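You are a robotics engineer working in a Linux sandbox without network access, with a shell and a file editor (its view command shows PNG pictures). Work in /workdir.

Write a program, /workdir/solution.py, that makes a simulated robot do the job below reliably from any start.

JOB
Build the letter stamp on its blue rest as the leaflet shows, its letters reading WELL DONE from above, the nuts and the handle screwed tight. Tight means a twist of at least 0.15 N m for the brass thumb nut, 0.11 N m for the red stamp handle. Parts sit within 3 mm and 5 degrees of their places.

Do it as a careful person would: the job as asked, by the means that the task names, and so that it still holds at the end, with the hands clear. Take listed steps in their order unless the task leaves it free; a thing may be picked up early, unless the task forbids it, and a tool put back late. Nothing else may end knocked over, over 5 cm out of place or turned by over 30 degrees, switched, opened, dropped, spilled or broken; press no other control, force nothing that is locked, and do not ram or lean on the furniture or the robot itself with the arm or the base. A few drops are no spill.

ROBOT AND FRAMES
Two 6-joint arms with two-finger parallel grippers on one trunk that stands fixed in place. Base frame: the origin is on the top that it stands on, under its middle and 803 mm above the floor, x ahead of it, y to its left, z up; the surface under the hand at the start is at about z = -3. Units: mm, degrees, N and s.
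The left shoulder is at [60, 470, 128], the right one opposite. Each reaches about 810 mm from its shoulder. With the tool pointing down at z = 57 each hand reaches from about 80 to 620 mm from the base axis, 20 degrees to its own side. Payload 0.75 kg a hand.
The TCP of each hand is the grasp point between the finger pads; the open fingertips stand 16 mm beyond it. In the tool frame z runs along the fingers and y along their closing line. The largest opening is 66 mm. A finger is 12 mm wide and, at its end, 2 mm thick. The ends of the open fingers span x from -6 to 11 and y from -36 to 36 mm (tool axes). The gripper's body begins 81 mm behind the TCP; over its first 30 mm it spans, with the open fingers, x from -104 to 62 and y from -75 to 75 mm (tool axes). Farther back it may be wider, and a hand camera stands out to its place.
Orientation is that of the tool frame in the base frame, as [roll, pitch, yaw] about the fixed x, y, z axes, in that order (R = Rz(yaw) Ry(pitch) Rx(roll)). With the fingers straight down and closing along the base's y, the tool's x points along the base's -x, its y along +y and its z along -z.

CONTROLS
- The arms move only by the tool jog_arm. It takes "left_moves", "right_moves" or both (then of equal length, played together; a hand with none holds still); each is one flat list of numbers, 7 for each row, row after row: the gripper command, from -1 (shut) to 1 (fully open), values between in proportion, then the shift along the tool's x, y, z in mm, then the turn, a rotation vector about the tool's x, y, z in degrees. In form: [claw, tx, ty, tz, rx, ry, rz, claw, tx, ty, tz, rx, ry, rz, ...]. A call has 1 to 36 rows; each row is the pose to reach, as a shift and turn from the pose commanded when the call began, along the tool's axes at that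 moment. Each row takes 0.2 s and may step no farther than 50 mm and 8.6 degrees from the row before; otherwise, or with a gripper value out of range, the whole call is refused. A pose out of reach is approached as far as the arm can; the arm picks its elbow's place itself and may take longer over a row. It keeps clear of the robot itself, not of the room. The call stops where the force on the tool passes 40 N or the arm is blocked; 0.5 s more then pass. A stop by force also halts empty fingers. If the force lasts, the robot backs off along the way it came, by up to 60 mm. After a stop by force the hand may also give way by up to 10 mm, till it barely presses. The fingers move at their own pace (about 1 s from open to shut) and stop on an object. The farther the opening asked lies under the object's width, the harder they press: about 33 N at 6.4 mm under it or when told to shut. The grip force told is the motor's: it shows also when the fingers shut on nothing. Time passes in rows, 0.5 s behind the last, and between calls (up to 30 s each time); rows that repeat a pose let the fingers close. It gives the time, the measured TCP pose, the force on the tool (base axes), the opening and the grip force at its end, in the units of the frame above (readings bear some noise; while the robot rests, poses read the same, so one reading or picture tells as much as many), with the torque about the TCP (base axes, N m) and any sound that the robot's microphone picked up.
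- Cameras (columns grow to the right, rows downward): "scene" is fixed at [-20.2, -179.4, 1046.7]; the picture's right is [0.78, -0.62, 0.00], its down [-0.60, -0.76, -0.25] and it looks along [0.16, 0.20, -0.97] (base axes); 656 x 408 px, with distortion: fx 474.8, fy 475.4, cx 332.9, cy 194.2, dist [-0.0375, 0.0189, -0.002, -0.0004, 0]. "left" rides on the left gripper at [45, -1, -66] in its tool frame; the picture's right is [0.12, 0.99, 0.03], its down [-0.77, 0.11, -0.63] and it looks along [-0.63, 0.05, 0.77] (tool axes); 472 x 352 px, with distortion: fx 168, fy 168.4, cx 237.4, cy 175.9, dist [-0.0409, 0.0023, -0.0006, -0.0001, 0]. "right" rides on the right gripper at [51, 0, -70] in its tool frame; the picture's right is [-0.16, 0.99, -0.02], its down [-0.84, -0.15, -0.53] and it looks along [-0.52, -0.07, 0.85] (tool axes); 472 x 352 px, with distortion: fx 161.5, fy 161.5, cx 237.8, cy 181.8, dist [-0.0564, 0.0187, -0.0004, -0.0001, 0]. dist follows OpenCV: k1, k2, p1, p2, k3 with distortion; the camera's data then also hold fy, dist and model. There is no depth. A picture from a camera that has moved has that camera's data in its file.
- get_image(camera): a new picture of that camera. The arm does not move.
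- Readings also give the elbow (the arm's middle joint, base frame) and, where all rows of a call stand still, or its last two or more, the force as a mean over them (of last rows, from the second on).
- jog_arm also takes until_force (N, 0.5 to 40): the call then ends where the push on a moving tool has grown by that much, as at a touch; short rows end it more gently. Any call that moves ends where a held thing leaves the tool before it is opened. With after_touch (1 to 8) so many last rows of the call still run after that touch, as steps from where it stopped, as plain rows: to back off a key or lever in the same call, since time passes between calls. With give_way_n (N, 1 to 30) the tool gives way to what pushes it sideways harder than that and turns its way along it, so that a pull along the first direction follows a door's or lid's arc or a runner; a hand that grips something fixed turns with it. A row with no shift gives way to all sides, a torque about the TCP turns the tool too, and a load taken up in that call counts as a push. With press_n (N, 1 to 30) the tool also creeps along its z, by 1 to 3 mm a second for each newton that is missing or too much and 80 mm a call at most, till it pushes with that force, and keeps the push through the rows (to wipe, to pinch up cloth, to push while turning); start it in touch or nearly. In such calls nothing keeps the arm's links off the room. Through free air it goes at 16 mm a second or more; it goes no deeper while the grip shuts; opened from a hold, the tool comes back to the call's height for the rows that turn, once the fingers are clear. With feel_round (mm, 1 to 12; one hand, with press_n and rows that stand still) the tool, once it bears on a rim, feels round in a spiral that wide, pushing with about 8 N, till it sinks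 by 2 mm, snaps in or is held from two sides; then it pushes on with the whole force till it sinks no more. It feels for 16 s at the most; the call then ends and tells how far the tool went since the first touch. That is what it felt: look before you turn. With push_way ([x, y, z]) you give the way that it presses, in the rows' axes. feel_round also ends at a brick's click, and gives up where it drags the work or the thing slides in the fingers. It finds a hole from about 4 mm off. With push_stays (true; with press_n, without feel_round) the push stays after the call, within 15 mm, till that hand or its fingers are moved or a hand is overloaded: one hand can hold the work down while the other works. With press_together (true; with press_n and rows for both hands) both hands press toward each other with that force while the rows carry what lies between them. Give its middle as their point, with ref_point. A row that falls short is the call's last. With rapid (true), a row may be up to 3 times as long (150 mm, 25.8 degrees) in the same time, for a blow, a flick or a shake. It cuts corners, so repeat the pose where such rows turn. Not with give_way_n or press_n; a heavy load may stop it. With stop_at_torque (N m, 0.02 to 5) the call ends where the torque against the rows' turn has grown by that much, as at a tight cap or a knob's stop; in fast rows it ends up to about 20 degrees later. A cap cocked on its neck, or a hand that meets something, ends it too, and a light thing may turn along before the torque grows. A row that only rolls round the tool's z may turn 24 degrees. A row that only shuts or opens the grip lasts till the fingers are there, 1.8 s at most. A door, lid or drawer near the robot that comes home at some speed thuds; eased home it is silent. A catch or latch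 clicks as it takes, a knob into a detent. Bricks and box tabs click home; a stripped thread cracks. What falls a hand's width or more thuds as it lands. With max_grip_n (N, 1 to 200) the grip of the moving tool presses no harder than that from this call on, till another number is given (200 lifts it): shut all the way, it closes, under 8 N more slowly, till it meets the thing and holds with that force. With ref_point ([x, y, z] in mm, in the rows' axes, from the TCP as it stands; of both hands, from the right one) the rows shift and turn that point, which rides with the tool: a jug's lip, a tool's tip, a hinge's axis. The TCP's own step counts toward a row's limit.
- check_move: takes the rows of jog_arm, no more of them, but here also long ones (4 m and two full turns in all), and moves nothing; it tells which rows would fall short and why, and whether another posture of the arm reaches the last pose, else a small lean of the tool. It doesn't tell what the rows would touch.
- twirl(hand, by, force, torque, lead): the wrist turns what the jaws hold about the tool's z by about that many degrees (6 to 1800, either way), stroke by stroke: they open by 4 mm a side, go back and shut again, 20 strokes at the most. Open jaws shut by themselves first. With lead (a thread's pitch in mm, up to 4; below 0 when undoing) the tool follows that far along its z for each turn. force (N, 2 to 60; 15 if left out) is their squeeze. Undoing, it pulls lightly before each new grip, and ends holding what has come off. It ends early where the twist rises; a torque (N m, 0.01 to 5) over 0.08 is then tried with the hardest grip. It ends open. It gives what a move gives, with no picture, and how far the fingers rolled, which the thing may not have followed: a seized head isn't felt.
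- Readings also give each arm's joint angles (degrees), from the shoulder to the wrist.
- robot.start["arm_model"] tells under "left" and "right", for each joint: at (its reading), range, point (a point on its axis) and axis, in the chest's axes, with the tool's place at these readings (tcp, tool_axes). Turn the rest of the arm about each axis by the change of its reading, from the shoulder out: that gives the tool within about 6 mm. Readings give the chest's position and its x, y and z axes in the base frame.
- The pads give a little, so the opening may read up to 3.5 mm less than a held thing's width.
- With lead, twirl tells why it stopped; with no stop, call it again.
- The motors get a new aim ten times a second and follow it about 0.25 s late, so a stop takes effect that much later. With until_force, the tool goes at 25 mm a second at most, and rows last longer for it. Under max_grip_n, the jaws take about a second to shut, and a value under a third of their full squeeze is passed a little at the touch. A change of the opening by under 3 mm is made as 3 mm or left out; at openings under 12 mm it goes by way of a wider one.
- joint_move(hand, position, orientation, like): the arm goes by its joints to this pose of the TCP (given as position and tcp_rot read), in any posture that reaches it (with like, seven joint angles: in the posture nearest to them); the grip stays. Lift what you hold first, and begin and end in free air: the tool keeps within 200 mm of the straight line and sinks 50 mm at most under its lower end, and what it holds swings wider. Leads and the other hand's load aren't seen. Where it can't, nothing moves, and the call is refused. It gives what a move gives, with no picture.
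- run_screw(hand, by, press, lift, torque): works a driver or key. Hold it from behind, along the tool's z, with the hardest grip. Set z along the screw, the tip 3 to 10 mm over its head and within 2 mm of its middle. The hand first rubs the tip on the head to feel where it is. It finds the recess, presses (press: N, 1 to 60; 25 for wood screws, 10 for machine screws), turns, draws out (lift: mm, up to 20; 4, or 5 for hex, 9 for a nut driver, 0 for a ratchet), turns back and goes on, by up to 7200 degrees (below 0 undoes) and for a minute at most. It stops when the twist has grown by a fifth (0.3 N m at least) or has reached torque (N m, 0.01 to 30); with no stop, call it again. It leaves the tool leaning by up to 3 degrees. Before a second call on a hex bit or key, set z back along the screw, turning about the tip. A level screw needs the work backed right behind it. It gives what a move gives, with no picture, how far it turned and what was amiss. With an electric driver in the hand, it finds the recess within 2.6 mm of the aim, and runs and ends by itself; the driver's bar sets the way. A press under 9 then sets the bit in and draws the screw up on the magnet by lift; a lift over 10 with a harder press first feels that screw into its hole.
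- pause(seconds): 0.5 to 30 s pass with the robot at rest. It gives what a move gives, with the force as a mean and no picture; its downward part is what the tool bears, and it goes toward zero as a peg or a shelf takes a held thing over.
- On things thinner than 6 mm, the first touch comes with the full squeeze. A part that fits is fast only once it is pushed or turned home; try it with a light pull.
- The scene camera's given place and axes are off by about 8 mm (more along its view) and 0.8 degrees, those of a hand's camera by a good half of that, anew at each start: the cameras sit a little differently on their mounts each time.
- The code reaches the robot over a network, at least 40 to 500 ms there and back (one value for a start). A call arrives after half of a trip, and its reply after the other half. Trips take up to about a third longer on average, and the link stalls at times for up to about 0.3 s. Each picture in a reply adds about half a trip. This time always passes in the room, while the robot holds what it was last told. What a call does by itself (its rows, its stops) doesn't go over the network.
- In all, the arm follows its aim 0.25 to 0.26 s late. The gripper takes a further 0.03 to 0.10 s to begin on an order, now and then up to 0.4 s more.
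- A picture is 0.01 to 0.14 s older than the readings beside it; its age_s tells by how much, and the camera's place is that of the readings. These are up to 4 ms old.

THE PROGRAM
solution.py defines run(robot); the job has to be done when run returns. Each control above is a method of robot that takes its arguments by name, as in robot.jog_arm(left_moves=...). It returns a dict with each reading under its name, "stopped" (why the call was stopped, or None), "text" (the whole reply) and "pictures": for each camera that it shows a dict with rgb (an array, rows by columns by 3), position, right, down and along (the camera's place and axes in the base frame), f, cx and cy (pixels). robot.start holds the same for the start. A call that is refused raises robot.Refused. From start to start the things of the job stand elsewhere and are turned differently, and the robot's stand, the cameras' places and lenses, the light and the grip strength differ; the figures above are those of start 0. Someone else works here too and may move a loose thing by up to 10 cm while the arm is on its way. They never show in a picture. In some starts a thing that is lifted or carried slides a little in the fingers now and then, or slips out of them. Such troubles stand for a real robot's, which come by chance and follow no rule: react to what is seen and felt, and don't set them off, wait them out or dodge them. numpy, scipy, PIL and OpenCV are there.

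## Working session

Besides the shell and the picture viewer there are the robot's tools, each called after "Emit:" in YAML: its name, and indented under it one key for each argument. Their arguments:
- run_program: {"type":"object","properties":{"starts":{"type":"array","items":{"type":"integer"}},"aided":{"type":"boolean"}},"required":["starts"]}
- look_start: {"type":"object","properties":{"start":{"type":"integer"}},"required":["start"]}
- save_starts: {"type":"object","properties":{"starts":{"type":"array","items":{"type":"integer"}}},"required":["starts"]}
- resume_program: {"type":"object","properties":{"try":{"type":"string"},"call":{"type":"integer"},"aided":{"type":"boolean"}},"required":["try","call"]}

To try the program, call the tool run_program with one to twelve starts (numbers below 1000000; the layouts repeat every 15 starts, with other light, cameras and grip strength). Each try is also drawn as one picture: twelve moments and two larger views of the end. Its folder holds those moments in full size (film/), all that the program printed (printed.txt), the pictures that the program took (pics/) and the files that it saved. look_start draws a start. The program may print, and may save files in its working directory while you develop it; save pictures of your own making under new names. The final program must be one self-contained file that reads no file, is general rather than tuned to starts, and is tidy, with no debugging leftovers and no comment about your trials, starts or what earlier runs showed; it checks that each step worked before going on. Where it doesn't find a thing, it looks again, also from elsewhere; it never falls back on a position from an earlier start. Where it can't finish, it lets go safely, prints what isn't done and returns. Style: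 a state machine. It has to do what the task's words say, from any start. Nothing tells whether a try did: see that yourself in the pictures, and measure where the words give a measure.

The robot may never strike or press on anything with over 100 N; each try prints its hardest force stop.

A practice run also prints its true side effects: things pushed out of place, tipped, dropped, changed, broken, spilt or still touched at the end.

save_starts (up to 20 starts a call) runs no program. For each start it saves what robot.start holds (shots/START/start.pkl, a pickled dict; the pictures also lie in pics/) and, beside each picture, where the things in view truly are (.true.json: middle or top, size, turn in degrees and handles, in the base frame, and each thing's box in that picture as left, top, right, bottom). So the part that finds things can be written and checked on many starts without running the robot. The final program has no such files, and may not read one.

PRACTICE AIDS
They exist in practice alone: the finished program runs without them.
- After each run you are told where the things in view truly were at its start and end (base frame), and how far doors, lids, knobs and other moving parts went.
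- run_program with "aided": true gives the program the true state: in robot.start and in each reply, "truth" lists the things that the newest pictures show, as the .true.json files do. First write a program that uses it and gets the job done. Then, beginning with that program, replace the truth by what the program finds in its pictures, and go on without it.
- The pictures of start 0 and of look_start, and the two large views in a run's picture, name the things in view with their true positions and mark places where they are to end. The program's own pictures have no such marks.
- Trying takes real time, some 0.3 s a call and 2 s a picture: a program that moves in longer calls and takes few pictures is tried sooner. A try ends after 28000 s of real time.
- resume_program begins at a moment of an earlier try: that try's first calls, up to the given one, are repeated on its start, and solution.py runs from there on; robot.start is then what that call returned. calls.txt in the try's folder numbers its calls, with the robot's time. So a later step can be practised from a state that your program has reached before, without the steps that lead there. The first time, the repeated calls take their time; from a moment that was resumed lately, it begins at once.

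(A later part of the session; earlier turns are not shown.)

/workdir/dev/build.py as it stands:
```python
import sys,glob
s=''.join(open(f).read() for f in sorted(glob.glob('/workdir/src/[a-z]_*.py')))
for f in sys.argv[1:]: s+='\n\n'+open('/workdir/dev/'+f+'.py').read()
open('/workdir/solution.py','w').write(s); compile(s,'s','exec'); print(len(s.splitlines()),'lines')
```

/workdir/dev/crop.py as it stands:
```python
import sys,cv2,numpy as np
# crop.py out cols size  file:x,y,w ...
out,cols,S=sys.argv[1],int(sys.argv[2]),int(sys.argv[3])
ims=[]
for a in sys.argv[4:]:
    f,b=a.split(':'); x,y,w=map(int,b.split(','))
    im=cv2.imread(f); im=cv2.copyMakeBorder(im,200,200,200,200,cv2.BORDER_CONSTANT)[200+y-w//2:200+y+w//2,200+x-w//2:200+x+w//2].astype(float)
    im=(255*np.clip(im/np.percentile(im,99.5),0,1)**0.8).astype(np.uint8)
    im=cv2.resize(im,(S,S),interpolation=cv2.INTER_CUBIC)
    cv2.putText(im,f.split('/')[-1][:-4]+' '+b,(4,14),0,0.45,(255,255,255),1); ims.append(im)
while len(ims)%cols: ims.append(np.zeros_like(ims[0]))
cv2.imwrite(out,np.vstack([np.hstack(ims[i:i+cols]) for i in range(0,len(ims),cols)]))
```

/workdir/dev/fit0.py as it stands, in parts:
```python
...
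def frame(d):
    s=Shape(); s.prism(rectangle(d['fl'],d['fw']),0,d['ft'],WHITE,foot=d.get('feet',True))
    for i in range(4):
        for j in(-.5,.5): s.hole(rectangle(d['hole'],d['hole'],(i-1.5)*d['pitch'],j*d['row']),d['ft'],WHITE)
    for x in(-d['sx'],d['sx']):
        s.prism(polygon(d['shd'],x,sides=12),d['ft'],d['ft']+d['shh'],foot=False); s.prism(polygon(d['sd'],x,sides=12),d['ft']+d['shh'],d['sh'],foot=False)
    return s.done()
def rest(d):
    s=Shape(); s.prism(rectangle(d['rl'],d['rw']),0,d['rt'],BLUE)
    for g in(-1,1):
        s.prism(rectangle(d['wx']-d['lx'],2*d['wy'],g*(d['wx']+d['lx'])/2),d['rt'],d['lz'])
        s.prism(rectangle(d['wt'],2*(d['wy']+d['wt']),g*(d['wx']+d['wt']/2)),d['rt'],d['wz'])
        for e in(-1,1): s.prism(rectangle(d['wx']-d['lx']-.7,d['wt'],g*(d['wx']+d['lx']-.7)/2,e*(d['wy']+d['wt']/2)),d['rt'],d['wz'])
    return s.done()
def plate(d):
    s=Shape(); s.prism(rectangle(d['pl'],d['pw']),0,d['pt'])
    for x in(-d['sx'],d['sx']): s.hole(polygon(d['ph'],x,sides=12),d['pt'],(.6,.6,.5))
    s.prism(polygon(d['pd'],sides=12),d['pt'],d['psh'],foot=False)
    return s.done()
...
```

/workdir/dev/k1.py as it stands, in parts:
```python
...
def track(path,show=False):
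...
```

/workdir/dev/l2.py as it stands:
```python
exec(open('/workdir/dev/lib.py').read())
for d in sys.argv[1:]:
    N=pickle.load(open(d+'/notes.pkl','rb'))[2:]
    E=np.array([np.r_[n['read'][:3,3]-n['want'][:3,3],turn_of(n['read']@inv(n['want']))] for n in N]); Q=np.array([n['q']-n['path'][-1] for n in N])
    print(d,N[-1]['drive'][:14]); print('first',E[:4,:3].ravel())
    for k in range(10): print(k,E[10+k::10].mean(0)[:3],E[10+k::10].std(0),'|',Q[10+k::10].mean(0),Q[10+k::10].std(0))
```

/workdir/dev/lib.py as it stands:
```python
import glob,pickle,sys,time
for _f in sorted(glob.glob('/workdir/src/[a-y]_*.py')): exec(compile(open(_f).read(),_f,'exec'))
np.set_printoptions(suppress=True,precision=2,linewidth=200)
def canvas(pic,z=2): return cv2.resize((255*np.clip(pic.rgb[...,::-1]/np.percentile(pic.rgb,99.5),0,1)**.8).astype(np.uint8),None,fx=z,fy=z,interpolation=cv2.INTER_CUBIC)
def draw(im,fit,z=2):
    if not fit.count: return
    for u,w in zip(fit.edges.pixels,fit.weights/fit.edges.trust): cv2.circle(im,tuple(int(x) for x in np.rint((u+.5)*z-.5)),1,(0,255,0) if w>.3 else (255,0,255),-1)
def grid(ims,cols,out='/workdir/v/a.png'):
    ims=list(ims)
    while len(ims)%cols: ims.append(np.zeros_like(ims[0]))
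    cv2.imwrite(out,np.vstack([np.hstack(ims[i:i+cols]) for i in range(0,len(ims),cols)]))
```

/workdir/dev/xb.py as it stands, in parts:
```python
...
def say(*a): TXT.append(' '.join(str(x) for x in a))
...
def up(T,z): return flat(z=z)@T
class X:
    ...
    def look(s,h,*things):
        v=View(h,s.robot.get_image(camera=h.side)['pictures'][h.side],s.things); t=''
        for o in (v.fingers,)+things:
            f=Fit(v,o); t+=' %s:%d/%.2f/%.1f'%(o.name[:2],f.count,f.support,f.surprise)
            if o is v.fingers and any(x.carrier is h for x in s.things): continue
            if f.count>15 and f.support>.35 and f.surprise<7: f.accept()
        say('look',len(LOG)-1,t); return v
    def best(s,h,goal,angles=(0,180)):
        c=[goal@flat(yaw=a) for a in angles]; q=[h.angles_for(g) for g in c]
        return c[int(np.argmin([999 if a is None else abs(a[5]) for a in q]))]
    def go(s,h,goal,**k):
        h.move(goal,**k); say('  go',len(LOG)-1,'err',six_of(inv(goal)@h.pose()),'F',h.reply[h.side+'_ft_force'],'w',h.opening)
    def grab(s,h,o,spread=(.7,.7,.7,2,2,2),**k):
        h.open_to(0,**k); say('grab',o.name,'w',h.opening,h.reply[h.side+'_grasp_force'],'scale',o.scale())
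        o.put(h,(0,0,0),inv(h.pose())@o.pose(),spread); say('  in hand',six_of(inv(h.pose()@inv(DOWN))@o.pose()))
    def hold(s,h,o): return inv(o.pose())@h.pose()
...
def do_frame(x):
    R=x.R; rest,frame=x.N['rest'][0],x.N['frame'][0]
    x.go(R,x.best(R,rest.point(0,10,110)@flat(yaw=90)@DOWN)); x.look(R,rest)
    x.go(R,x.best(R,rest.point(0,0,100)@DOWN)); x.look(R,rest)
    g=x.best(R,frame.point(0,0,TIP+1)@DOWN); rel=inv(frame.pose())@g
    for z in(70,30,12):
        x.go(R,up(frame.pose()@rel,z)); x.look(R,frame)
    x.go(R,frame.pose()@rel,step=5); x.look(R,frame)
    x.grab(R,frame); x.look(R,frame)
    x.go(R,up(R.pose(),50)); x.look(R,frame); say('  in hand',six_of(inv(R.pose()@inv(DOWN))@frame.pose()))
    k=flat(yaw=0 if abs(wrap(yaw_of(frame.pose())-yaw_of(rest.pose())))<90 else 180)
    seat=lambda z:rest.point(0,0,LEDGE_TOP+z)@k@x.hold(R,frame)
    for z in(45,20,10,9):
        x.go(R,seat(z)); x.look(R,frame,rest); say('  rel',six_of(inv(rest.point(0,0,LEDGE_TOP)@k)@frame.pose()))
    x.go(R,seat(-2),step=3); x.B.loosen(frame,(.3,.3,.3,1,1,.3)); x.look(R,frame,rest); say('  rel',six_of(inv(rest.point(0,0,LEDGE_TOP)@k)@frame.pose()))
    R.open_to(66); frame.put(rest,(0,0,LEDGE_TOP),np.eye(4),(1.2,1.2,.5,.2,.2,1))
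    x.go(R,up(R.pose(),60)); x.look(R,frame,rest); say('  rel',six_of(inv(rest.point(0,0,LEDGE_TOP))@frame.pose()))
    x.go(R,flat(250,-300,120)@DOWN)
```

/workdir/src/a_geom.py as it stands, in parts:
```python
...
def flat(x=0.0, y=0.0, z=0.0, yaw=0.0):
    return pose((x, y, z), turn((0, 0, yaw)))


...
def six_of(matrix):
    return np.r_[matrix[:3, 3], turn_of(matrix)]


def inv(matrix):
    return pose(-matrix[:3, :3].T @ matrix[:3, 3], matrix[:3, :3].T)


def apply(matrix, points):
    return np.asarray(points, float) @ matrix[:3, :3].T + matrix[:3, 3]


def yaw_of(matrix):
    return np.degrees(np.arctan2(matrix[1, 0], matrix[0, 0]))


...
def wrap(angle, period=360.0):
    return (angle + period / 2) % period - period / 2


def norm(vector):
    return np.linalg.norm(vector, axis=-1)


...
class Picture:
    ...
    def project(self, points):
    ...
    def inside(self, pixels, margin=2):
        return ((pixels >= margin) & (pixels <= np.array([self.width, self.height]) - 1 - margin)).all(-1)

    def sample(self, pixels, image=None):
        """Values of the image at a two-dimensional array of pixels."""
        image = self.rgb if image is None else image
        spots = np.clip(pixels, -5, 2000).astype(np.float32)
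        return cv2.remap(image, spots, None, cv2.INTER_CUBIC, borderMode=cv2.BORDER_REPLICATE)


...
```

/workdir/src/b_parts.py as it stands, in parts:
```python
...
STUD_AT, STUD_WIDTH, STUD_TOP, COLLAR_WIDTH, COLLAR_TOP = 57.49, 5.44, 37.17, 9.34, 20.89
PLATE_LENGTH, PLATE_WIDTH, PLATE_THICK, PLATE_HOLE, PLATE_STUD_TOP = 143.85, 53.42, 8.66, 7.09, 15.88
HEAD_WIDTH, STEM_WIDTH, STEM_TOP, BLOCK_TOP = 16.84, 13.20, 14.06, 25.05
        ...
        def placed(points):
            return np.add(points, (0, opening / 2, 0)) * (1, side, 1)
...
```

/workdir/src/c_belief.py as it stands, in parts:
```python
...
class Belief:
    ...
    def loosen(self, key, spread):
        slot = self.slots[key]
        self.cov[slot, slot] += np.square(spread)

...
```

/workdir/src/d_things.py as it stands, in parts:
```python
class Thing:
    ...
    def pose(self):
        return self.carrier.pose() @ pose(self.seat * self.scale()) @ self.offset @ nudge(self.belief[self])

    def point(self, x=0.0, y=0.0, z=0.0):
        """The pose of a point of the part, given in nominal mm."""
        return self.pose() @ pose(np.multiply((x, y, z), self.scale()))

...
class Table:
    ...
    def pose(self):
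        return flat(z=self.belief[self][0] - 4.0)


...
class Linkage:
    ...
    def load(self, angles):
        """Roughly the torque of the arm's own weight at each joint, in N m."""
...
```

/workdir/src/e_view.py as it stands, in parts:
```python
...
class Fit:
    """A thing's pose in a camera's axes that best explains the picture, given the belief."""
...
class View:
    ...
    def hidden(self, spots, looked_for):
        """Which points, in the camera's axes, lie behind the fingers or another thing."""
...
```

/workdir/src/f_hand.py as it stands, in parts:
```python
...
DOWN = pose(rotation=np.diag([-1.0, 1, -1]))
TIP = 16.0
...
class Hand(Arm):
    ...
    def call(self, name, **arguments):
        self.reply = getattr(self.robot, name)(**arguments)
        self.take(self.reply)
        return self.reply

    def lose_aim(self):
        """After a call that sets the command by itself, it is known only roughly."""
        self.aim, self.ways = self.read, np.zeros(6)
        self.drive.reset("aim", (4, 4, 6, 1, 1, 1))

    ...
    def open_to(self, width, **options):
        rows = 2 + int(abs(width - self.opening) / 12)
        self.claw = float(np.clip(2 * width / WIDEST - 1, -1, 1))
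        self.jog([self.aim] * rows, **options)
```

Emit:
run_program:
  starts: [1,4]
  aided: true

```text
start 1: the program ran to its end; ended at 164 s after 57 calls; force stops 1, the hardest at 58 N; side effects: word letter is still touched; picture: runs/011_start1/film.png
truly, at the start (base frame, mm): blue stamp rest middle [217.0, -26.0, 7.0], turned -96.0 degrees; white letter frame middle [77.0, -248.0, 33.0], turned 101.0 degrees; red letter block middle [88.0, 172.0, 18.0], turned 8.0 degrees; yellow letter block middle [85.0, 210.0, 18.0], turned 95.0 degrees; green letter block middle [37.0, 206.0, 18.0], turned 95.0 degrees; green letter block middle [82.0, 249.0, 18.0], turned -173.0 degrees; blue letter block middle [78.0, 288.0, 18.0], turned 95.0 degrees; orange letter block middle [30.0, 283.0, 18.0], turned 95.0 degrees; purple letter block middle [92.0, 133.0, 18.0], turned 179.0 degrees; yellow letter block middle [43.0, 129.0, 18.0], turned 178.0 degrees; brown back plate middle [156.0, -233.0, 22.0], turned 101.0 degrees; brass thumb nut middle [5.0, -203.0, 10.0], turned 5.0 degrees; brass thumb nut middle [27.0, -317.0, 10.0], turned 67.0 degrees; red stamp handle middle [21.0, -272.0, 25.0], turned 81.0 degrees; red ink pad lid middle [446.0, 346.0, 9.0], turned to -0.0 degrees (shut 0.0, open 178.0); desk lamp middle [456.0, 589.0, 224.0], turned -86.0 degrees
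truly, at the end (base frame, mm): blue stamp rest middle [217.0, -26.0, 7.0], turned -96.0 degrees; white letter frame middle [77.0, -248.0, 33.0], turned 101.0 degrees; green letter block middle [37.0, 205.0, 18.0], turned 94.0 degrees; green letter block middle [82.0, 248.0, 18.0], turned -174.0 degrees; blue letter block middle [78.0, 287.0, 18.0], turned 95.0 degrees; orange letter block middle [30.0, 283.0, 18.0], turned 95.0 degrees; purple letter block middle [92.0, 133.0, 18.0], turned 179.0 degrees; yellow letter block middle [43.0, 128.0, 18.0], turned 178.0 degrees; brown back plate middle [156.0, -233.0, 22.0], turned 101.0 degrees; brass thumb nut middle [5.0, -203.0, 10.0], turned 5.0 degrees; brass thumb nut middle [27.0, -317.0, 10.0], turned 67.0 degrees; red stamp handle middle [21.0, -272.0, 25.0], turned 81.0 degrees; letter board middle [61.0, 208.0, 5.0], turned -85.0 degrees; black letter block middle [33.0, 245.0, 18.0], turned -85.0 degrees; stamped sheet middle [347.0, -344.0, -3.0], its own corners [[244.0, -243.0, -1.0], [250.0, -456.0, -3.0], [454.0, -448.0, 0.0], [443.0, -233.0, -3.0]], 100% lying open; stamp parts board middle [92.0, -245.0, 5.0], turned -79.0 degrees
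truly, parts that move: red ink pad lid turns from 0 (shut) to 178 (open) degrees: -0 at the start, -0 to -0 on the way, -0 at the end
y", line 809, in run
    try: experiment(X(robot))
         ~~~~~~~~~~^^^^^^^^^^
  File "solution.py", line 839, in experiment
    h.move(flat(*(p+rng.normal(size=2)*.3),z,y)@DOWN)
    ~~~~~~^^^^^^^^^^^^^^^^^^^^^^^^^^^^^^^^^^^^^^^^^^^
  File "solution.py", line 749, in move
    raise Trouble("the %s hand was stopped on its way" % self.side)
<run_path>.Trouble: the left hand was stopped on its way

start 4: the program ran to its end; ended at 212 s after 73 calls; force stops 0; side effects: none; picture: runs/011_start4/film.png
truly, at the start (base frame, mm): blue stamp rest middle [143.0, 28.0, 1.0], turned -103.0 degrees; white letter frame middle [89.0, -247.0, 26.0], turned 100.0 degrees; red letter block middle [84.0, 323.0, 11.0], turned -93.0 degrees; yellow letter block middle [40.0, 245.0, 11.0], turned 0.0 degrees; green letter block middle [92.0, 171.0, 11.0], turned -179.0 degrees; green letter block middle [86.0, 285.0, 11.0], turned 93.0 degrees; blue letter block middle [88.0, 247.0, 11.0], turned -3.0 degrees; orange letter block middle [37.0, 321.0, 11.0], turned -173.0 degrees; purple letter block middle [90.0, 209.0, 11.0], turned 96.0 degrees; yellow letter block middle [44.0, 169.0, 11.0], turned -85.0 degrees; brown back plate middle [183.0, -229.0, 16.0], turned -88.0 degrees; brass thumb nut middle [12.0, -223.0, 4.0], turned 142.0 degrees; brass thumb nut middle [32.0, -316.0, 4.0], turned -5.0 degrees; red stamp handle middle [34.0, -265.0, 19.0], turned -174.0 degrees; cream stamp middle [389.0, -520.0, 10.0], turned 104.0 degrees; cream stamp cap middle [389.0, -520.0, -4.0], turned 104.0 degrees
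truly, at the end (base frame, mm): blue stamp rest middle [143.0, 28.0, 1.0], turned -103.0 degrees; white letter frame middle [89.0, -247.0, 26.0], turned 100.0 degrees; red letter block middle [84.0, 323.0, 11.0], turned -93.0 degrees; yellow letter block middle [41.0, 242.0, 14.0], turned 4.0 degrees; green letter block middle [91.0, 171.0, 11.0], turned -179.0 degrees; green letter block middle [86.0, 285.0, 11.0], turned 93.0 degrees; blue letter block middle [88.0, 247.0, 11.0], turned -3.0 degrees; orange letter block middle [37.0, 321.0, 11.0], turned -173.0 degrees; purple letter block middle [90.0, 209.0, 11.0], turned 96.0 degrees; yellow letter block middle [44.0, 168.0, 11.0], turned -86.0 degrees; brown back plate middle [183.0, -229.0, 16.0], turned -88.0 degrees; brass thumb nut middle [12.0, -223.0, 4.0], turned 142.0 degrees; brass thumb nut middle [32.0, -316.0, 4.0], turned -5.0 degrees; red stamp handle middle [34.0, -265.0, 19.0], turned -174.0 degrees; stamped sheet middle [335.0, -344.0, -9.0], its own corners [[234.0, -240.0, -7.0], [235.0, -453.0, -9.0], [439.0, -450.0, -6.0], [434.0, -235.0, -9.0]], 100% lying open; stamp parts board middle [108.0, -248.0, -1.0], turned -77.0 degrees
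```

```bash
cd /workdir && python dev/l2.py runs/011_start1 runs/011_start4
```

```text
runs/011_start1 [-0.07 -0.04 -0.09 -0.04 -0.1  -0.07 -0.01 -0.   -0.12 -0.03  0.   -0.01  0.   -0.14]
first [ 0.95 -1.43  0.7  -0.23  2.12 -1.1  -0.5   0.22  1.6  -0.24 -0.2   2.2 ]
0 [0.59 0.34 0.38] [0.71 0.66 0.73 0.26 0.1  0.14] | [-0.17 -0.08 -0.    0.05  0.1  -0.23] [0.15 0.12 0.09 0.13 0.25 0.12]
1 [-0.52 -0.01 -0.4 ] [0.59 0.49 0.66 0.07 0.04 0.19] | [ 0.15  0.1  -0.02 -0.05  0.04  0.01] [0.15 0.12 0.09 0.05 0.15 0.24]
2 [-0.03 -0.31  0.66] [0.52 0.85 1.44 0.1  0.09 0.19] | [-0.01 -0.1  -0.03  0.02  0.01 -0.1 ] [0.09 0.1  0.24 0.12 0.25 0.2 ]
3 [-0.07 -0.96  0.9 ] [0.32 0.83 0.64 0.19 0.08 0.19] | [ 0.01 -0.04 -0.17  0.05  0.1   0.  ] [0.06 0.12 0.1  0.1  0.12 0.09]
4 [-0.01 -0.2  -0.05] [0.37 0.4  1.03 0.07 0.07 0.18] | [ 0.01  0.04 -0.04  0.    0.    0.08] [0.08 0.2  0.07 0.09 0.16 0.09]
5 [-0.6   0.51 -0.1 ] [0.98 0.68 0.67 0.23 0.22 0.13] | [ 0.03 -0.06  0.12  0.05  0.04 -0.  ] [0.05 0.16 0.24 0.15 0.33 0.17]
6 [-0.36 -0.19 -0.45] [0.56 0.51 0.54 0.25 0.08 0.08] | [ 0.06  0.04  0.02 -0.03 -0.07  0.09] [0.06 0.1  0.13 0.05 0.3  0.12]
7 [-0.43  0.15 -0.05] [0.36 0.38 0.17 0.19 0.08 0.1 ] | [ 0.03 -0.06  0.11  0.03 -0.07  0.02] [0.02 0.09 0.12 0.03 0.23 0.11]
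8 [-0.2   0.24 -0.1 ] [0.32 0.34 0.27 0.18 0.08 0.08] | [ 0.02 -0.08  0.16 -0.01 -0.13 -0.  ] [0.03 0.17 0.29 0.04 0.33 0.09]
9 [ 0.63  0.78 -0.3 ] [0.55 0.64 0.34 0.09 0.11 0.13] | [-0.1  -0.14  0.3  -0.01 -0.21 -0.07] [0.06 0.24 0.38 0.08 0.26 0.14]
runs/011_start4 [-0.05  0.04 -0.01 -0.12 -0.09 -0.07 -0.02 -0.   -0.11  0.08 -0.   -0.01 -0.   -0.17]
first [-0.35  0.57 -0.8  -0.73  1.12  0.   -0.3   0.42  0.4   0.16  0.2  -1.2 ]
0 [ 0.06  0.45 -0.33] [0.86 0.65 0.42 0.08 0.21 0.25] | [-0.03 -0.03  0.09  0.01 -0.01 -0.02] [0.18 0.08 0.15 0.23 0.13 0.3 ]
1 [-0.22  0.1  -0.67] [0.28 0.82 0.71 0.15 0.08 0.07] | [ 0.06  0.15 -0.   -0.02 -0.01  0.  ] [0.11 0.14 0.13 0.08 0.14 0.18]
2 [-0.27  0.02 -0.38] [0.32 0.57 0.56 0.21 0.09 0.09] | [ 0.06  0.11 -0.04  0.01  0.04  0.02] [0.07 0.13 0.07 0.09 0.14 0.14]
3 [ 0.22 -1.23  1.28] [0.66 2.97 2.69 0.8  0.12 0.6 ] | [-0.03 -0.08 -0.23  0.02  0.14 -0.02] [0.13 0.41 0.29 0.17 0.32 0.58]
4 [ 0.21 -0.38  0.08] [0.36 0.59 0.65 0.18 0.07 0.09] | [-0.05  0.06 -0.08  0.03  0.02 -0.2 ] [0.14 0.16 0.11 0.08 0.19 0.26]
5 [-0.3   0.72  0.08] [0.73 0.73 0.62 0.18 0.18 0.16] | [ 0.02 -0.14  0.23 -0.03 -0.05 -0.16] [0.06 0.09 0.21 0.22 0.23 0.21]
6 [-0.33  0.17  0.22] [0.52 0.38 1.04 0.12 0.11 0.15] | [ 0.02 -0.04  0.02  0.02  0.06 -0.05] [0.04 0.1  0.17 0.12 0.19 0.17]
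7 [-0.12  0.37 -0.05] [0.6  0.25 0.44 0.14 0.11 0.13] | [-0.   -0.07  0.12  0.02 -0.05  0.01] [0.06 0.14 0.23 0.09 0.23 0.18]
8 [-0.14  0.2  -0.02] [0.49 0.66 0.74 0.15 0.1  0.11] | [ 0.02 -0.12  0.21 -0.02 -0.2   0.06] [0.04 0.1  0.19 0.11 0.18 0.11]
9 [0.31 0.27 0.2 ] [0.19 0.42 0.82 0.1  0.07 0.11] | [-0.03 -0.02 -0.01 -0.05  0.07  0.02] [0.03 0.11 0.16 0.06 0.18 0.12]
```

```bash
cd /workdir && P=runs/010_start1/pics; python dev/crop.py v/a.png 4 400 $P/025_right.png:220,176,352 $P/028_right.png:220,176,352 $P/057_left.png:220,140,120 $P/062_left.png:220,140,120 $P/072_left.png:220,140,120 $P/095_left.png:220,140,120 $P/098_left.png:220,140,120 $P/135_left.png:220,140,120
```

```text
(no output)
```

View /workdir/v/a.png

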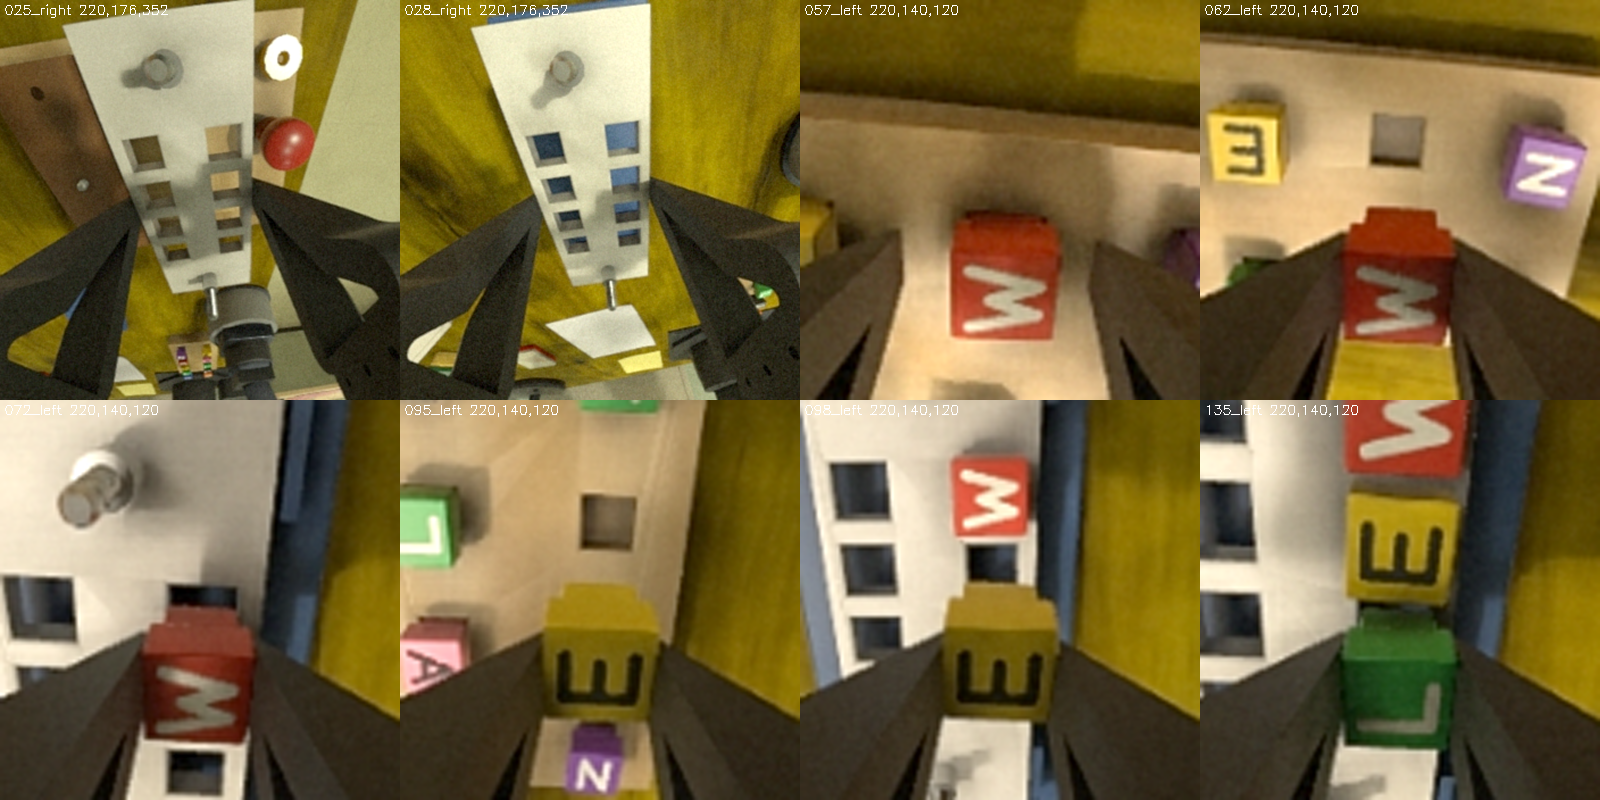

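```bash
cd /workdir && cat > dev/g1.py <<'E'
__name__='x'
exec(open('/workdir/dev/k1.py').read())
A={};COL={}
u=(np.arange(120)-59.5)/6; X,Y=np.meshgrid(u,-u); P=np.stack([X,Y,X*0+BLOCK_TOP],-1)
for s in (1,2,3,4,5,6,7,8,9,12,13,14):
    B,arms,table,things,ims,obs=track(f'runs/009_start{s}/log.pkl')
    for k,a,last,o,f in obs:
        pic=f.view.picture
        if o.name=='letter block':
            uv=pic.project(apply(f.placed,P*f.scale))
            if pic.inside(uv).all() and norm(f.placed[:3,3])<140 and not f.view.hidden(apply(f.placed,P[::20,::20].reshape(-1,3)*f.scale),o).any():
                im=pic.sample(uv); A.setdefault(o.truth['name'],[]).append(im)
M={k:np.mean(v,0) for k,v in A.items()}; print({k:len(v) for k,v in A.items()}); pickle.dump(A,open('/tmp/glyphs.pkl','wb'))
ims=[]
for k,m in M.items():
    im=cv2.resize((m[...,::-1]*255/m.max()).astype(np.uint8),(360,360),interpolation=cv2.INTER_CUBIC)
    for t in range(0,360,36):
        for r in range(0,360,36): im[t:t+2,r:r+2]=(255,255,0)
    ims.append(im)
grid(ims,4)
E
OMP_NUM_THREADS=1 python dev/g1.py
```

```text
{'yellow letter block': 5, 'green letter block': 9, 'orange letter block': 4, 'red letter block': 2, 'purple letter block': 3, 'black letter block': 1, 'blue letter block': 3}
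```

View /workdir/v/a.png

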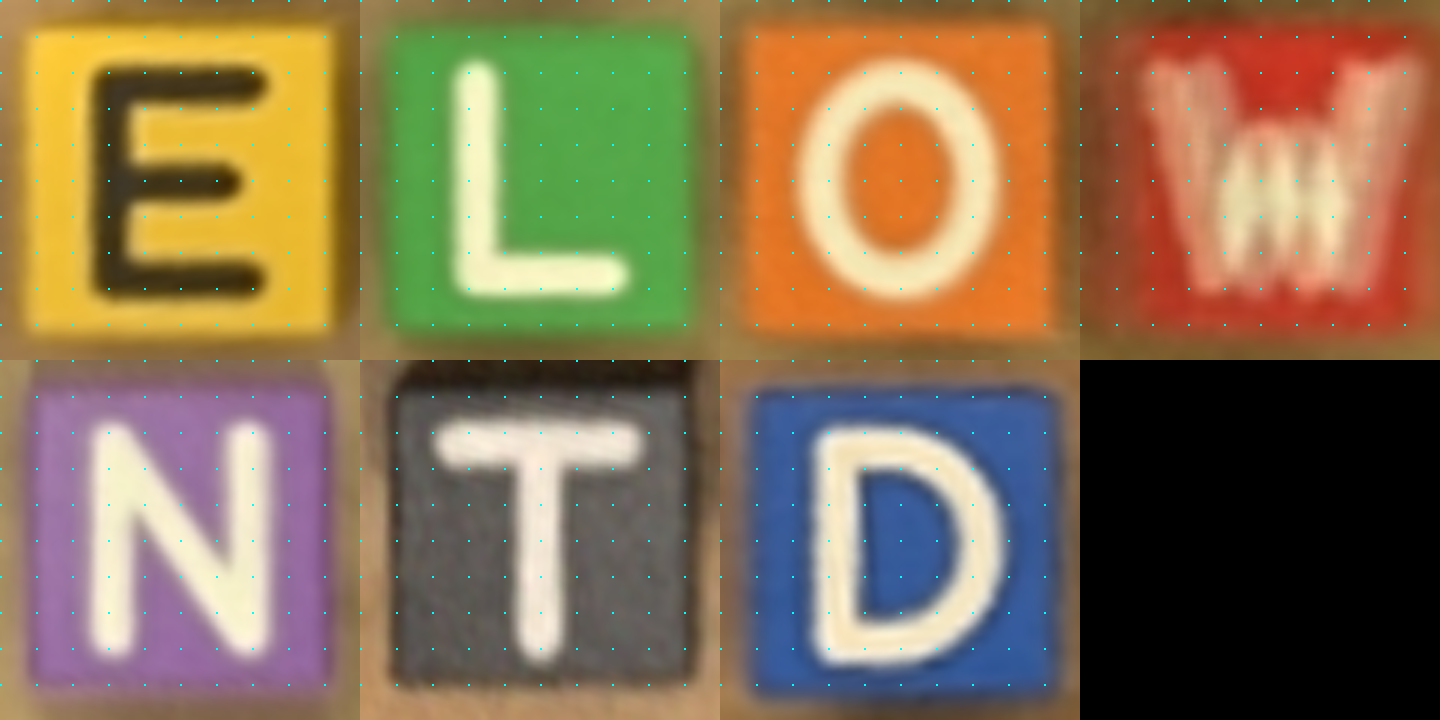

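```bash
cd /workdir && python - <<'E'
s=open('/workdir/dev/xb.py').read()
s=s.replace("""            if o is v.fingers and any""","""            if o is not v.fingers and o.carrier is h and (f.support<.45 or f.surprise>6):
                s.B.loosen(o,(4,.5,4,1,6,1)); f=Fit(v,o); t+=' SLID %s:%d/%.2f/%.1f'%(o.name[:2],f.count,f.support,f.surprise)
            if o is v.fingers and any""")
s=s.replace("x.go(R,seat(-2),step=3)","x.go(R,seat(-2),step=3,free=False)").replace("for z in(45,20,10,9)","for z in(45,12)").replace("for z in(70,30,12)","for z in(70,14)").replace("    x.go(R,flat(250,-300,120)@DOWN)\n","")
open('/workdir/dev/xb.py','w').write(s)
E
cat > dev/x3.py <<'E'
def pick(x,R,o,g,claw=1,**k):
    rel=inv(o.pose())@g; R.claw=claw
    for z in(70,22):
        x.go(R,up(o.pose()@rel,z)); x.look(R,o)
    x.go(R,o.pose()@rel,step=5); x.look(R,o)
    x.grab(R,o,**k); x.look(R,o)
    x.go(R,up(R.pose(),70)); x.look(R,o); say('  in hand',six_of(inv(R.pose()@inv(DOWN))@o.pose()))
def experiment(x):
    do_frame(x)
    R=x.R; rest,frame,plate=x.N['rest'][0],x.N['frame'][0],x.N['plate'][0]
    x.go(R,up(R.pose(),30))
    say('PLATE')
    pick(x,R,plate,x.best(R,plate.point(0,0,TIP-2)@DOWN))
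    k=flat(yaw=0 if abs(wrap(yaw_of(frame.pose())-yaw_of(plate.pose())))<90 else 180)
    def put(o,seat,zs,end):
        def rel(): say('  rel',six_of(inv(seat(0))@o.pose()))
        for z in zs:
            x.go(R,seat(z)@x.hold(R,o)); x.look(R,o,*[t for t in(plate,frame,rest) if t is not o]); rel()
        for z in end:
            x.go(R,seat(z)@x.hold(R,o),step=2,free=False); x.B.loosen(o,(.3,.3,.3,1,1,.3)); x.B.loosen(frame,(.5,.5,0,0,0,.5)); x.look(R,o,*[t for t in(plate,frame,rest) if t is not o]); rel()
    put(plate,lambda z:frame.point(0,0,STUD_TOP+z)@k,(25,8,3),(-4,COLLAR_TOP-STUD_TOP-1))
    R.open_to(66); plate.put(frame,(0,0,COLLAR_TOP),np.eye(4),(.6,.6,.5,.3,.2,.6))
    x.go(R,up(R.pose(),70)); x.look(R,plate,frame,rest); say('  rel',six_of(inv(frame.point(0,0,COLLAR_TOP))@plate.pose()))
    for o,px,top,tip in((x.N['nut'][0],STUD_AT,STUD_TOP,3),(x.N['nut'][1],-STUD_AT,STUD_TOP,3),(x.N['handle'][0],0,COLLAR_TOP+PLATE_STUD_TOP,28)):
        say(o.name.upper()); R.claw=.3
        x.go(R,flat(*o.point(0,0,90)[:3,3],90)@DOWN); x.look(R,o)
        y=90+wrap(yaw_of(o.pose())-90,36)
        pick(x,R,o,flat(*o.point(0,0,TIP+tip)[:3,3],y)@DOWN,claw=.35)
        seat=lambda z:flat(*frame.point(px,0,top+z)[:3,3],yaw_of(o.pose()))
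        put(o,seat,(25,8,3),(-4,))
        for i in range(3):
            r=R.call('twirl',hand='right',by=720,force=15,torque=.2,lead=1); R.lose_aim()
            say('twirl',r['clock'],'w',R.opening,six_of(inv(frame.point(px,0,top))@R.pose()@DOWN),r['right_ft_force'],r['right_moment'])
            say([(t['name'],t['centre'],t['yaw'],t['tilt']) for t in x.robot.get_image(camera='right')['truth'] if 'yaw' in t and norm(t['centre']-rest.pose()[:3,3])<100])
        R.open_to(45); o.put(frame,(px,0,COLLAR_TOP+PLATE_THICK),np.eye(4),(.6,.6,3,1,1,20)); x.B.loosen(rest,(3,3,0,0,0,4)); x.B.loosen(frame,(1,1,0,0,0,1))
        x.go(R,up(R.pose(),70)); x.look(R,rest,plate,o)
E
python dev/build.py xb x3
```

```text
869 lines
```

Emit:
run_program:
  starts: [2]
  aided: true

```text
start 2: the program ran to its end; ended at 67 s after 36 calls; force stops 0; side effects: the hand isn't clear of word back; picture: runs/012_start2/film.png
truly, at the start (base frame, mm): blue stamp rest middle [155.0, -11.0, 9.0], turned -80.0 degrees; white letter frame middle [108.0, -255.0, 33.0], turned 86.0 degrees; red letter block middle [132.0, 178.0, 19.0], turned -93.0 degrees; yellow letter block middle [82.0, 289.0, 19.0], turned 89.0 degrees; green letter block middle [86.0, 139.0, 19.0], turned -4.0 degrees; green letter block middle [131.0, 216.0, 19.0], turned -94.0 degrees; blue letter block middle [129.0, 291.0, 19.0], turned 92.0 degrees; orange letter block middle [130.0, 253.0, 19.0], turned -83.0 degrees; purple letter block middle [84.0, 214.0, 19.0], turned -87.0 degrees; yellow letter block middle [133.0, 141.0, 19.0], turned 179.0 degrees; brown back plate middle [194.0, -262.0, 23.0], turned 82.0 degrees; brass thumb nut middle [52.0, -195.0, 12.0], turned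 -77.0 degrees; brass thumb nut middle [46.0, -321.0, 12.0], turned 143.0 degrees; red stamp handle middle [48.0, -251.0, 26.0], turned 4.0 degrees; cream stamp middle [376.0, -520.0, 17.0], turned 81.0 degrees; cream stamp cap middle [376.0, -520.0, 3.0], turned 81.0 degrees
truly, at the end (base frame, mm): blue stamp rest middle [155.0, -11.0, 9.0], turned -80.0 degrees; white letter frame middle [155.0, -11.0, 32.0], turned 100.0 degrees; red letter block middle [132.0, 178.0, 19.0], turned -93.0 degrees; yellow letter block middle [82.0, 289.0, 19.0], turned 89.0 degrees; green letter block middle [86.0, 139.0, 19.0], turned -4.0 degrees; green letter block middle [131.0, 216.0, 19.0], turned -94.0 degrees; blue letter block middle [129.0, 291.0, 19.0], turned 92.0 degrees; orange letter block middle [130.0, 253.0, 19.0], turned -83.0 degrees; purple letter block middle [84.0, 214.0, 19.0], turned -87.0 degrees; yellow letter block middle [133.0, 141.0, 19.0], turned 179.0 degrees; brown back plate middle [192.0, -261.0, 23.0], turned 83.0 degrees; brass thumb nut middle [52.0, -195.0, 12.0], turned -77.0 degrees; brass thumb nut middle [46.0, -321.0, 12.0], turned 143.0 degrees; red stamp handle middle [48.0, -251.0, 26.0], turned 4.0 degrees; stamp parts board middle [123.0, -256.0, 7.0], turned -94.0 degrees; blank white sheet middle [273.0, 325.0, -2.0], its own corners [[187.0, 420.0, 1.0], [212.0, 212.0, 2.0], [359.0, 229.0, -2.0], [334.0, 438.0, -2.0]], 100% lying open
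truly, parts that move: red ink pad lid turns from 0 (shut) to 178 (open) degrees: -0 at the start, -0 to -0 on the way, -0 at the end
@inv(DOWN))@o.pose()))
    ~~~~^^^^^^^^^^^^^^^^^^^
  File "solution.py", line 805, in go
    h.move(goal,**k); say('  go',len(LOG)-1,'err',six_of(inv(goal)@h.pose()),'F',h.reply[h.side+'_ft_force'],'w',h.opening)
    ~~~~~~^^^^^^^^^^
  File "solution.py", line 749, in move
    raise Trouble("the %s hand was stopped on its way" % self.side)
<run_path>.Trouble: the right hand was stopped on its way
```

```bash
cd /workdir && sed -n '/PLATE/,$p' runs/012_start2/say.txt | grep -v '^  go' | cut -c1-330
```

```text
PLATE
look 29  fi:60/0.97/0.5 pl:171/0.82/2.1
look 31  fi:60/0.97/0.4 pl:171/0.86/0.8
look 33  fi:60/0.99/0.3 pl:170/0.83/1.2
grab plate w 51.6 26.9 scale 0.9645059313186505
  in hand [  0.15  -0.73 -13.25  -0.03  -0.02  -0.04]
look 35  fi:60/0.81/0.6 pl:163/0.80/1.3
   # 36 jog_arm {'stopped': 'stopped in row 6 (right hand): the held thing left the tool; the commanded pose is now the measured one', 'stopped in row 6 (right hand)': 'the held thing left the tool; the commanded pose is now the measured one'}
Traceback (most recent call last):
  File "solution.py", line 811, in run
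    try: experiment(X(robot))
         ~~~~~~~~~~^^^^^^^^^^
  File "solution.py", line 846, in experiment
    pick(x,R,plate,x.best(R,plate.point(0,0,TIP-2)@DOWN))
    ~~~~^^^^^^^^^^^^^^^^^^^^^^^^^^^^^^^^^^^^^^^^^^^^^^^^^
  File "solution.py", line 840, in pick
    x.go(R,up(R.pose(),70)); x.look(R,o); say('  in hand',six_of(inv(R.pose()@inv(DOWN))@o.pose()))
    ~~~~^^^^^^^^^^^^^^^^^^^
  File "solution.py", line 805, in go
    h.move(goal,**k); say('  go',len(LOG)-1,'err',six_of(inv(goal)@h.pose()),'F',h.reply[h.side+'_ft_force'],'w',h.opening)
    ~~~~~~^^^^^^^^^^
  File "solution.py", line 749, in move
    raise Trouble("the %s hand was stopped on its way" % self.side)
<run_path>.Trouble: the right hand was stopped on its way
```

```bash
cd /workdir && python - <<'E'
import pickle
L=pickle.load(open('runs/012_start2/log.pkl','rb'))
print(L[-1][2]['text']); print(L[-3][2]['clock'],L[-3][2]['right_position'])
E
sed -n '1,/PLATE/p' runs/012_start2/say.txt | cut -c1-150
```

```text
clock: 67.1
left_position: [283.0, 299.2, 133.3]
left_tcp_rot: [-179.7, 0.7, -179.9]
left_ft_force: [1.2, 0.4, 1.6]
left_moment: [0.08, 0.08, -0.01]
left_width: 65.9
left_grasp_force: 0.1
left_joint angles: [37.6, -12.0, 0.0, 121.6, -0.2, 69.6, 37.7]
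left_elbow: [56.9, 472.1, 433.9]
right_position: [196.2, -255.2, 63.8]
right_tcp_rot: [-176.1, -0.3, -95.9]
right_ft_force: [1.0, 0.2, -2.3]
right_moment: [0.09, 0.0, 0.02]
right_width: 12.2
right_grasp_force: 0.1
right_joint angles: [60.5, -10.7, 0.0, 135.4, -4.6, 54.1, -20.9]
right_elbow: [60.9, -467.0, 434.0]
right joints allow a turn about the tool's z of: [190.0, -150.0]
chest position: [0.2, 0.2, 127.9]
chest axes: [[1.0, 0.0, 0.0], [0.0, 1.0, 0.0], [0.0, 0.0, 1.0]]
stopped in row 6 (right hand): the held thing left the tool; the commanded pose is now the measured one
65.0 [195.1, -254.1, 29.0]
  go 4 err [-0.88 -0.5  -1.2  -0.2   0.1   0.4 ] F [-1.4, -5.4, -1.0] w 65.9
look 5  fi:60/0.98/2.1 re:436/0.79/2.6
  go 6 err [ 1.83 -0.88  2.15  0.31  0.59 -0.04] F [-0.3, -1.5, -1.0] w 65.9
look 7  fi:60/0.95/0.4 re:362/0.76/1.9
  go 8 err [-0.93 -1.07 -3.83 -0.09 -0.41  0.03] F [0.6, 2.8, -0.8] w 65.9
look 9  fi:60/0.94/0.4 fr:335/0.95/1.6
  go 10 err [ 0.17  0.22  0.35  0.32  0.04 -0.07] F [-0.6, 0.4, 2.5] w 65.9
look 11  fi:60/0.87/0.3 fr:357/0.85/2.8
  go 12 err [-1.48  1.38 -0.77 -0.02 -0.08 -0.11] F [0.3, 0.7, 1.8] w 65.9
look 13  fi:60/0.74/0.3 fr:354/0.82/3.0
grab frame w 54.0 26.5 scale 0.9650066472242805
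  in hand [ -1.48  -0.89 -16.89  -0.06   0.03  -0.06]
look 15  fi:60/0.75/0.4 fr:343/0.81/1.3
  go 16 err [ 0.57 -1.08  0.22  0.07  0.28 -0.3 ] F [-0.7, 0.9, -3.7] w 54.0
look 17  fi:60/0.89/0.5 fr:343/0.78/0.7
  in hand [ -1.45   0.03 -16.87  -0.27  -0.04  -0.15]
  go 18 err [ 1.45 -1.54  1.05  0.17 -0.01  0.41] F [-0.8, -4.8, -1.2] w 54.0
look 19  fi:60/0.92/0.5 fr:339/0.84/0.6 re:0/0.00/0.0
  rel [-1.44 -1.58 42.39 -0.18  0.02 -0.42]
  go 20 err [ 0.09  0.83  0.1   0.21 -0.06 -0.03] F [0.2, 0.2, 0.6] w 54.0
look 21  fi:60/0.82/0.6 fr:343/0.85/0.3 re:153/0.83/2.8
  rel [-0.2   0.48 11.22  0.12 -0.1  -0.03]
  go 22 err [ 0.82 -0.32 -1.59  0.17 -0.18  0.07] F [0.3, 0.1, 2.8] w 54.0
look 23  fi:60/0.80/0.7 fr:333/0.84/0.4 re:227/0.76/2.2
  rel [-0.97 -0.25 -0.28 -0.24 -0.42 -0.1 ]
  go 25 err [-0.12 -0.85  0.41  0.27  0.04 -0.1 ] F [0.7, 1.3, -2.1] w 65.9
look 26  fi:60/0.95/0.3 fr:352/0.93/1.0 re:262/0.73/2.7
  rel [-0.11  0.18 -0.15  0.11 -0.02  0.05]
  go 27 err [ 0.43 -1.12 -0.94  0.11 -0.01 -0.29] F [0.7, -0.3, -2.2] w 65.9
PLATE
```

```bash
cd /workdir && python - <<'E'
s=open('dev/x3.py').read()
s=s.replace("""    x.go(R,up(R.pose(),70)); x.look(R,o); say('  in hand'""","""    was=o.pose()
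    try: x.go(R,up(R.pose(),70))
    except Trouble:
        R.open_to(66); o.put(x.table,(0,0,0),inv(x.table.pose())@was,(3,3,.5,.2,.2,3)); return pick(x,R,o,g,claw,**k)
    x.look(R,o); say('  in hand'""")
open('dev/x3.py','w').write(s)
E
python dev/build.py xb x3
```

```text
873 lines
```

Emit:
run_program:
  starts: [2]
  aided: true

```text
start 2: the program ran to its end; ended at 449 s after 138 calls; force stops 0; side effects: none; picture: runs/013_start2/film.png
truly, at the start (base frame, mm): blue stamp rest middle [155.0, -11.0, 9.0], turned -80.0 degrees; white letter frame middle [108.0, -255.0, 33.0], turned 86.0 degrees; red letter block middle [132.0, 178.0, 19.0], turned -93.0 degrees; yellow letter block middle [82.0, 289.0, 19.0], turned 89.0 degrees; green letter block middle [86.0, 139.0, 19.0], turned -4.0 degrees; green letter block middle [131.0, 216.0, 19.0], turned -94.0 degrees; blue letter block middle [129.0, 291.0, 19.0], turned 92.0 degrees; orange letter block middle [130.0, 253.0, 19.0], turned -83.0 degrees; purple letter block middle [84.0, 214.0, 19.0], turned -87.0 degrees; yellow letter block middle [133.0, 141.0, 19.0], turned 179.0 degrees; brown back plate middle [194.0, -262.0, 23.0], turned 82.0 degrees; brass thumb nut middle [52.0, -195.0, 12.0], turned -77.0 degrees; brass thumb nut middle [46.0, -321.0, 12.0], turned 143.0 degrees; red stamp handle middle [48.0, -251.0, 26.0], turned 4.0 degrees; cream stamp middle [376.0, -520.0, 17.0], turned 81.0 degrees; cream stamp cap middle [376.0, -520.0, 3.0], turned 81.0 degrees
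truly, at the end (base frame, mm): blue stamp rest middle [155.0, -11.0, 9.0], turned -80.0 degrees; white letter frame middle [153.0, -14.0, 35.0], turned 98.0 degrees; red letter block middle [132.0, 178.0, 19.0], turned -92.0 degrees; yellow letter block middle [82.0, 289.0, 19.0], turned 89.0 degrees; green letter block middle [86.0, 139.0, 19.0], turned -3.0 degrees; green letter block middle [131.0, 216.0, 19.0], turned -93.0 degrees; blue letter block middle [129.0, 291.0, 19.0], turned 92.0 degrees; orange letter block middle [130.0, 253.0, 19.0], turned -83.0 degrees; purple letter block middle [84.0, 214.0, 19.0], turned -87.0 degrees; yellow letter block middle [133.0, 141.0, 19.0], turned 179.0 degrees; brown back plate middle [153.0, -13.0, 44.0], turned 99.0 degrees; brass thumb nut middle [162.0, -69.0, 58.0], turned 104.0 degrees; brass thumb nut middle [136.0, 106.0, 4.0], turned -134.0 degrees; red stamp handle middle [154.0, -12.0, 65.0], turned -62.0 degrees; blank white sheet middle [273.0, 325.0, -2.0], its own corners [[187.0, 420.0, 1.0], [212.0, 212.0, 2.0], [359.0, 229.0, -2.0], [334.0, 438.0, -2.0]], 100% lying open; red ink pad lid middle [417.0, 370.0, 11.0], turned to -0.0 degrees (shut 0.0, open 178.0)
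truly, parts that move: red ink pad lid turns from 0 (shut) to 178 (open) degrees: -0 at the start, -0 to -0 on the way, -0 at the end
```

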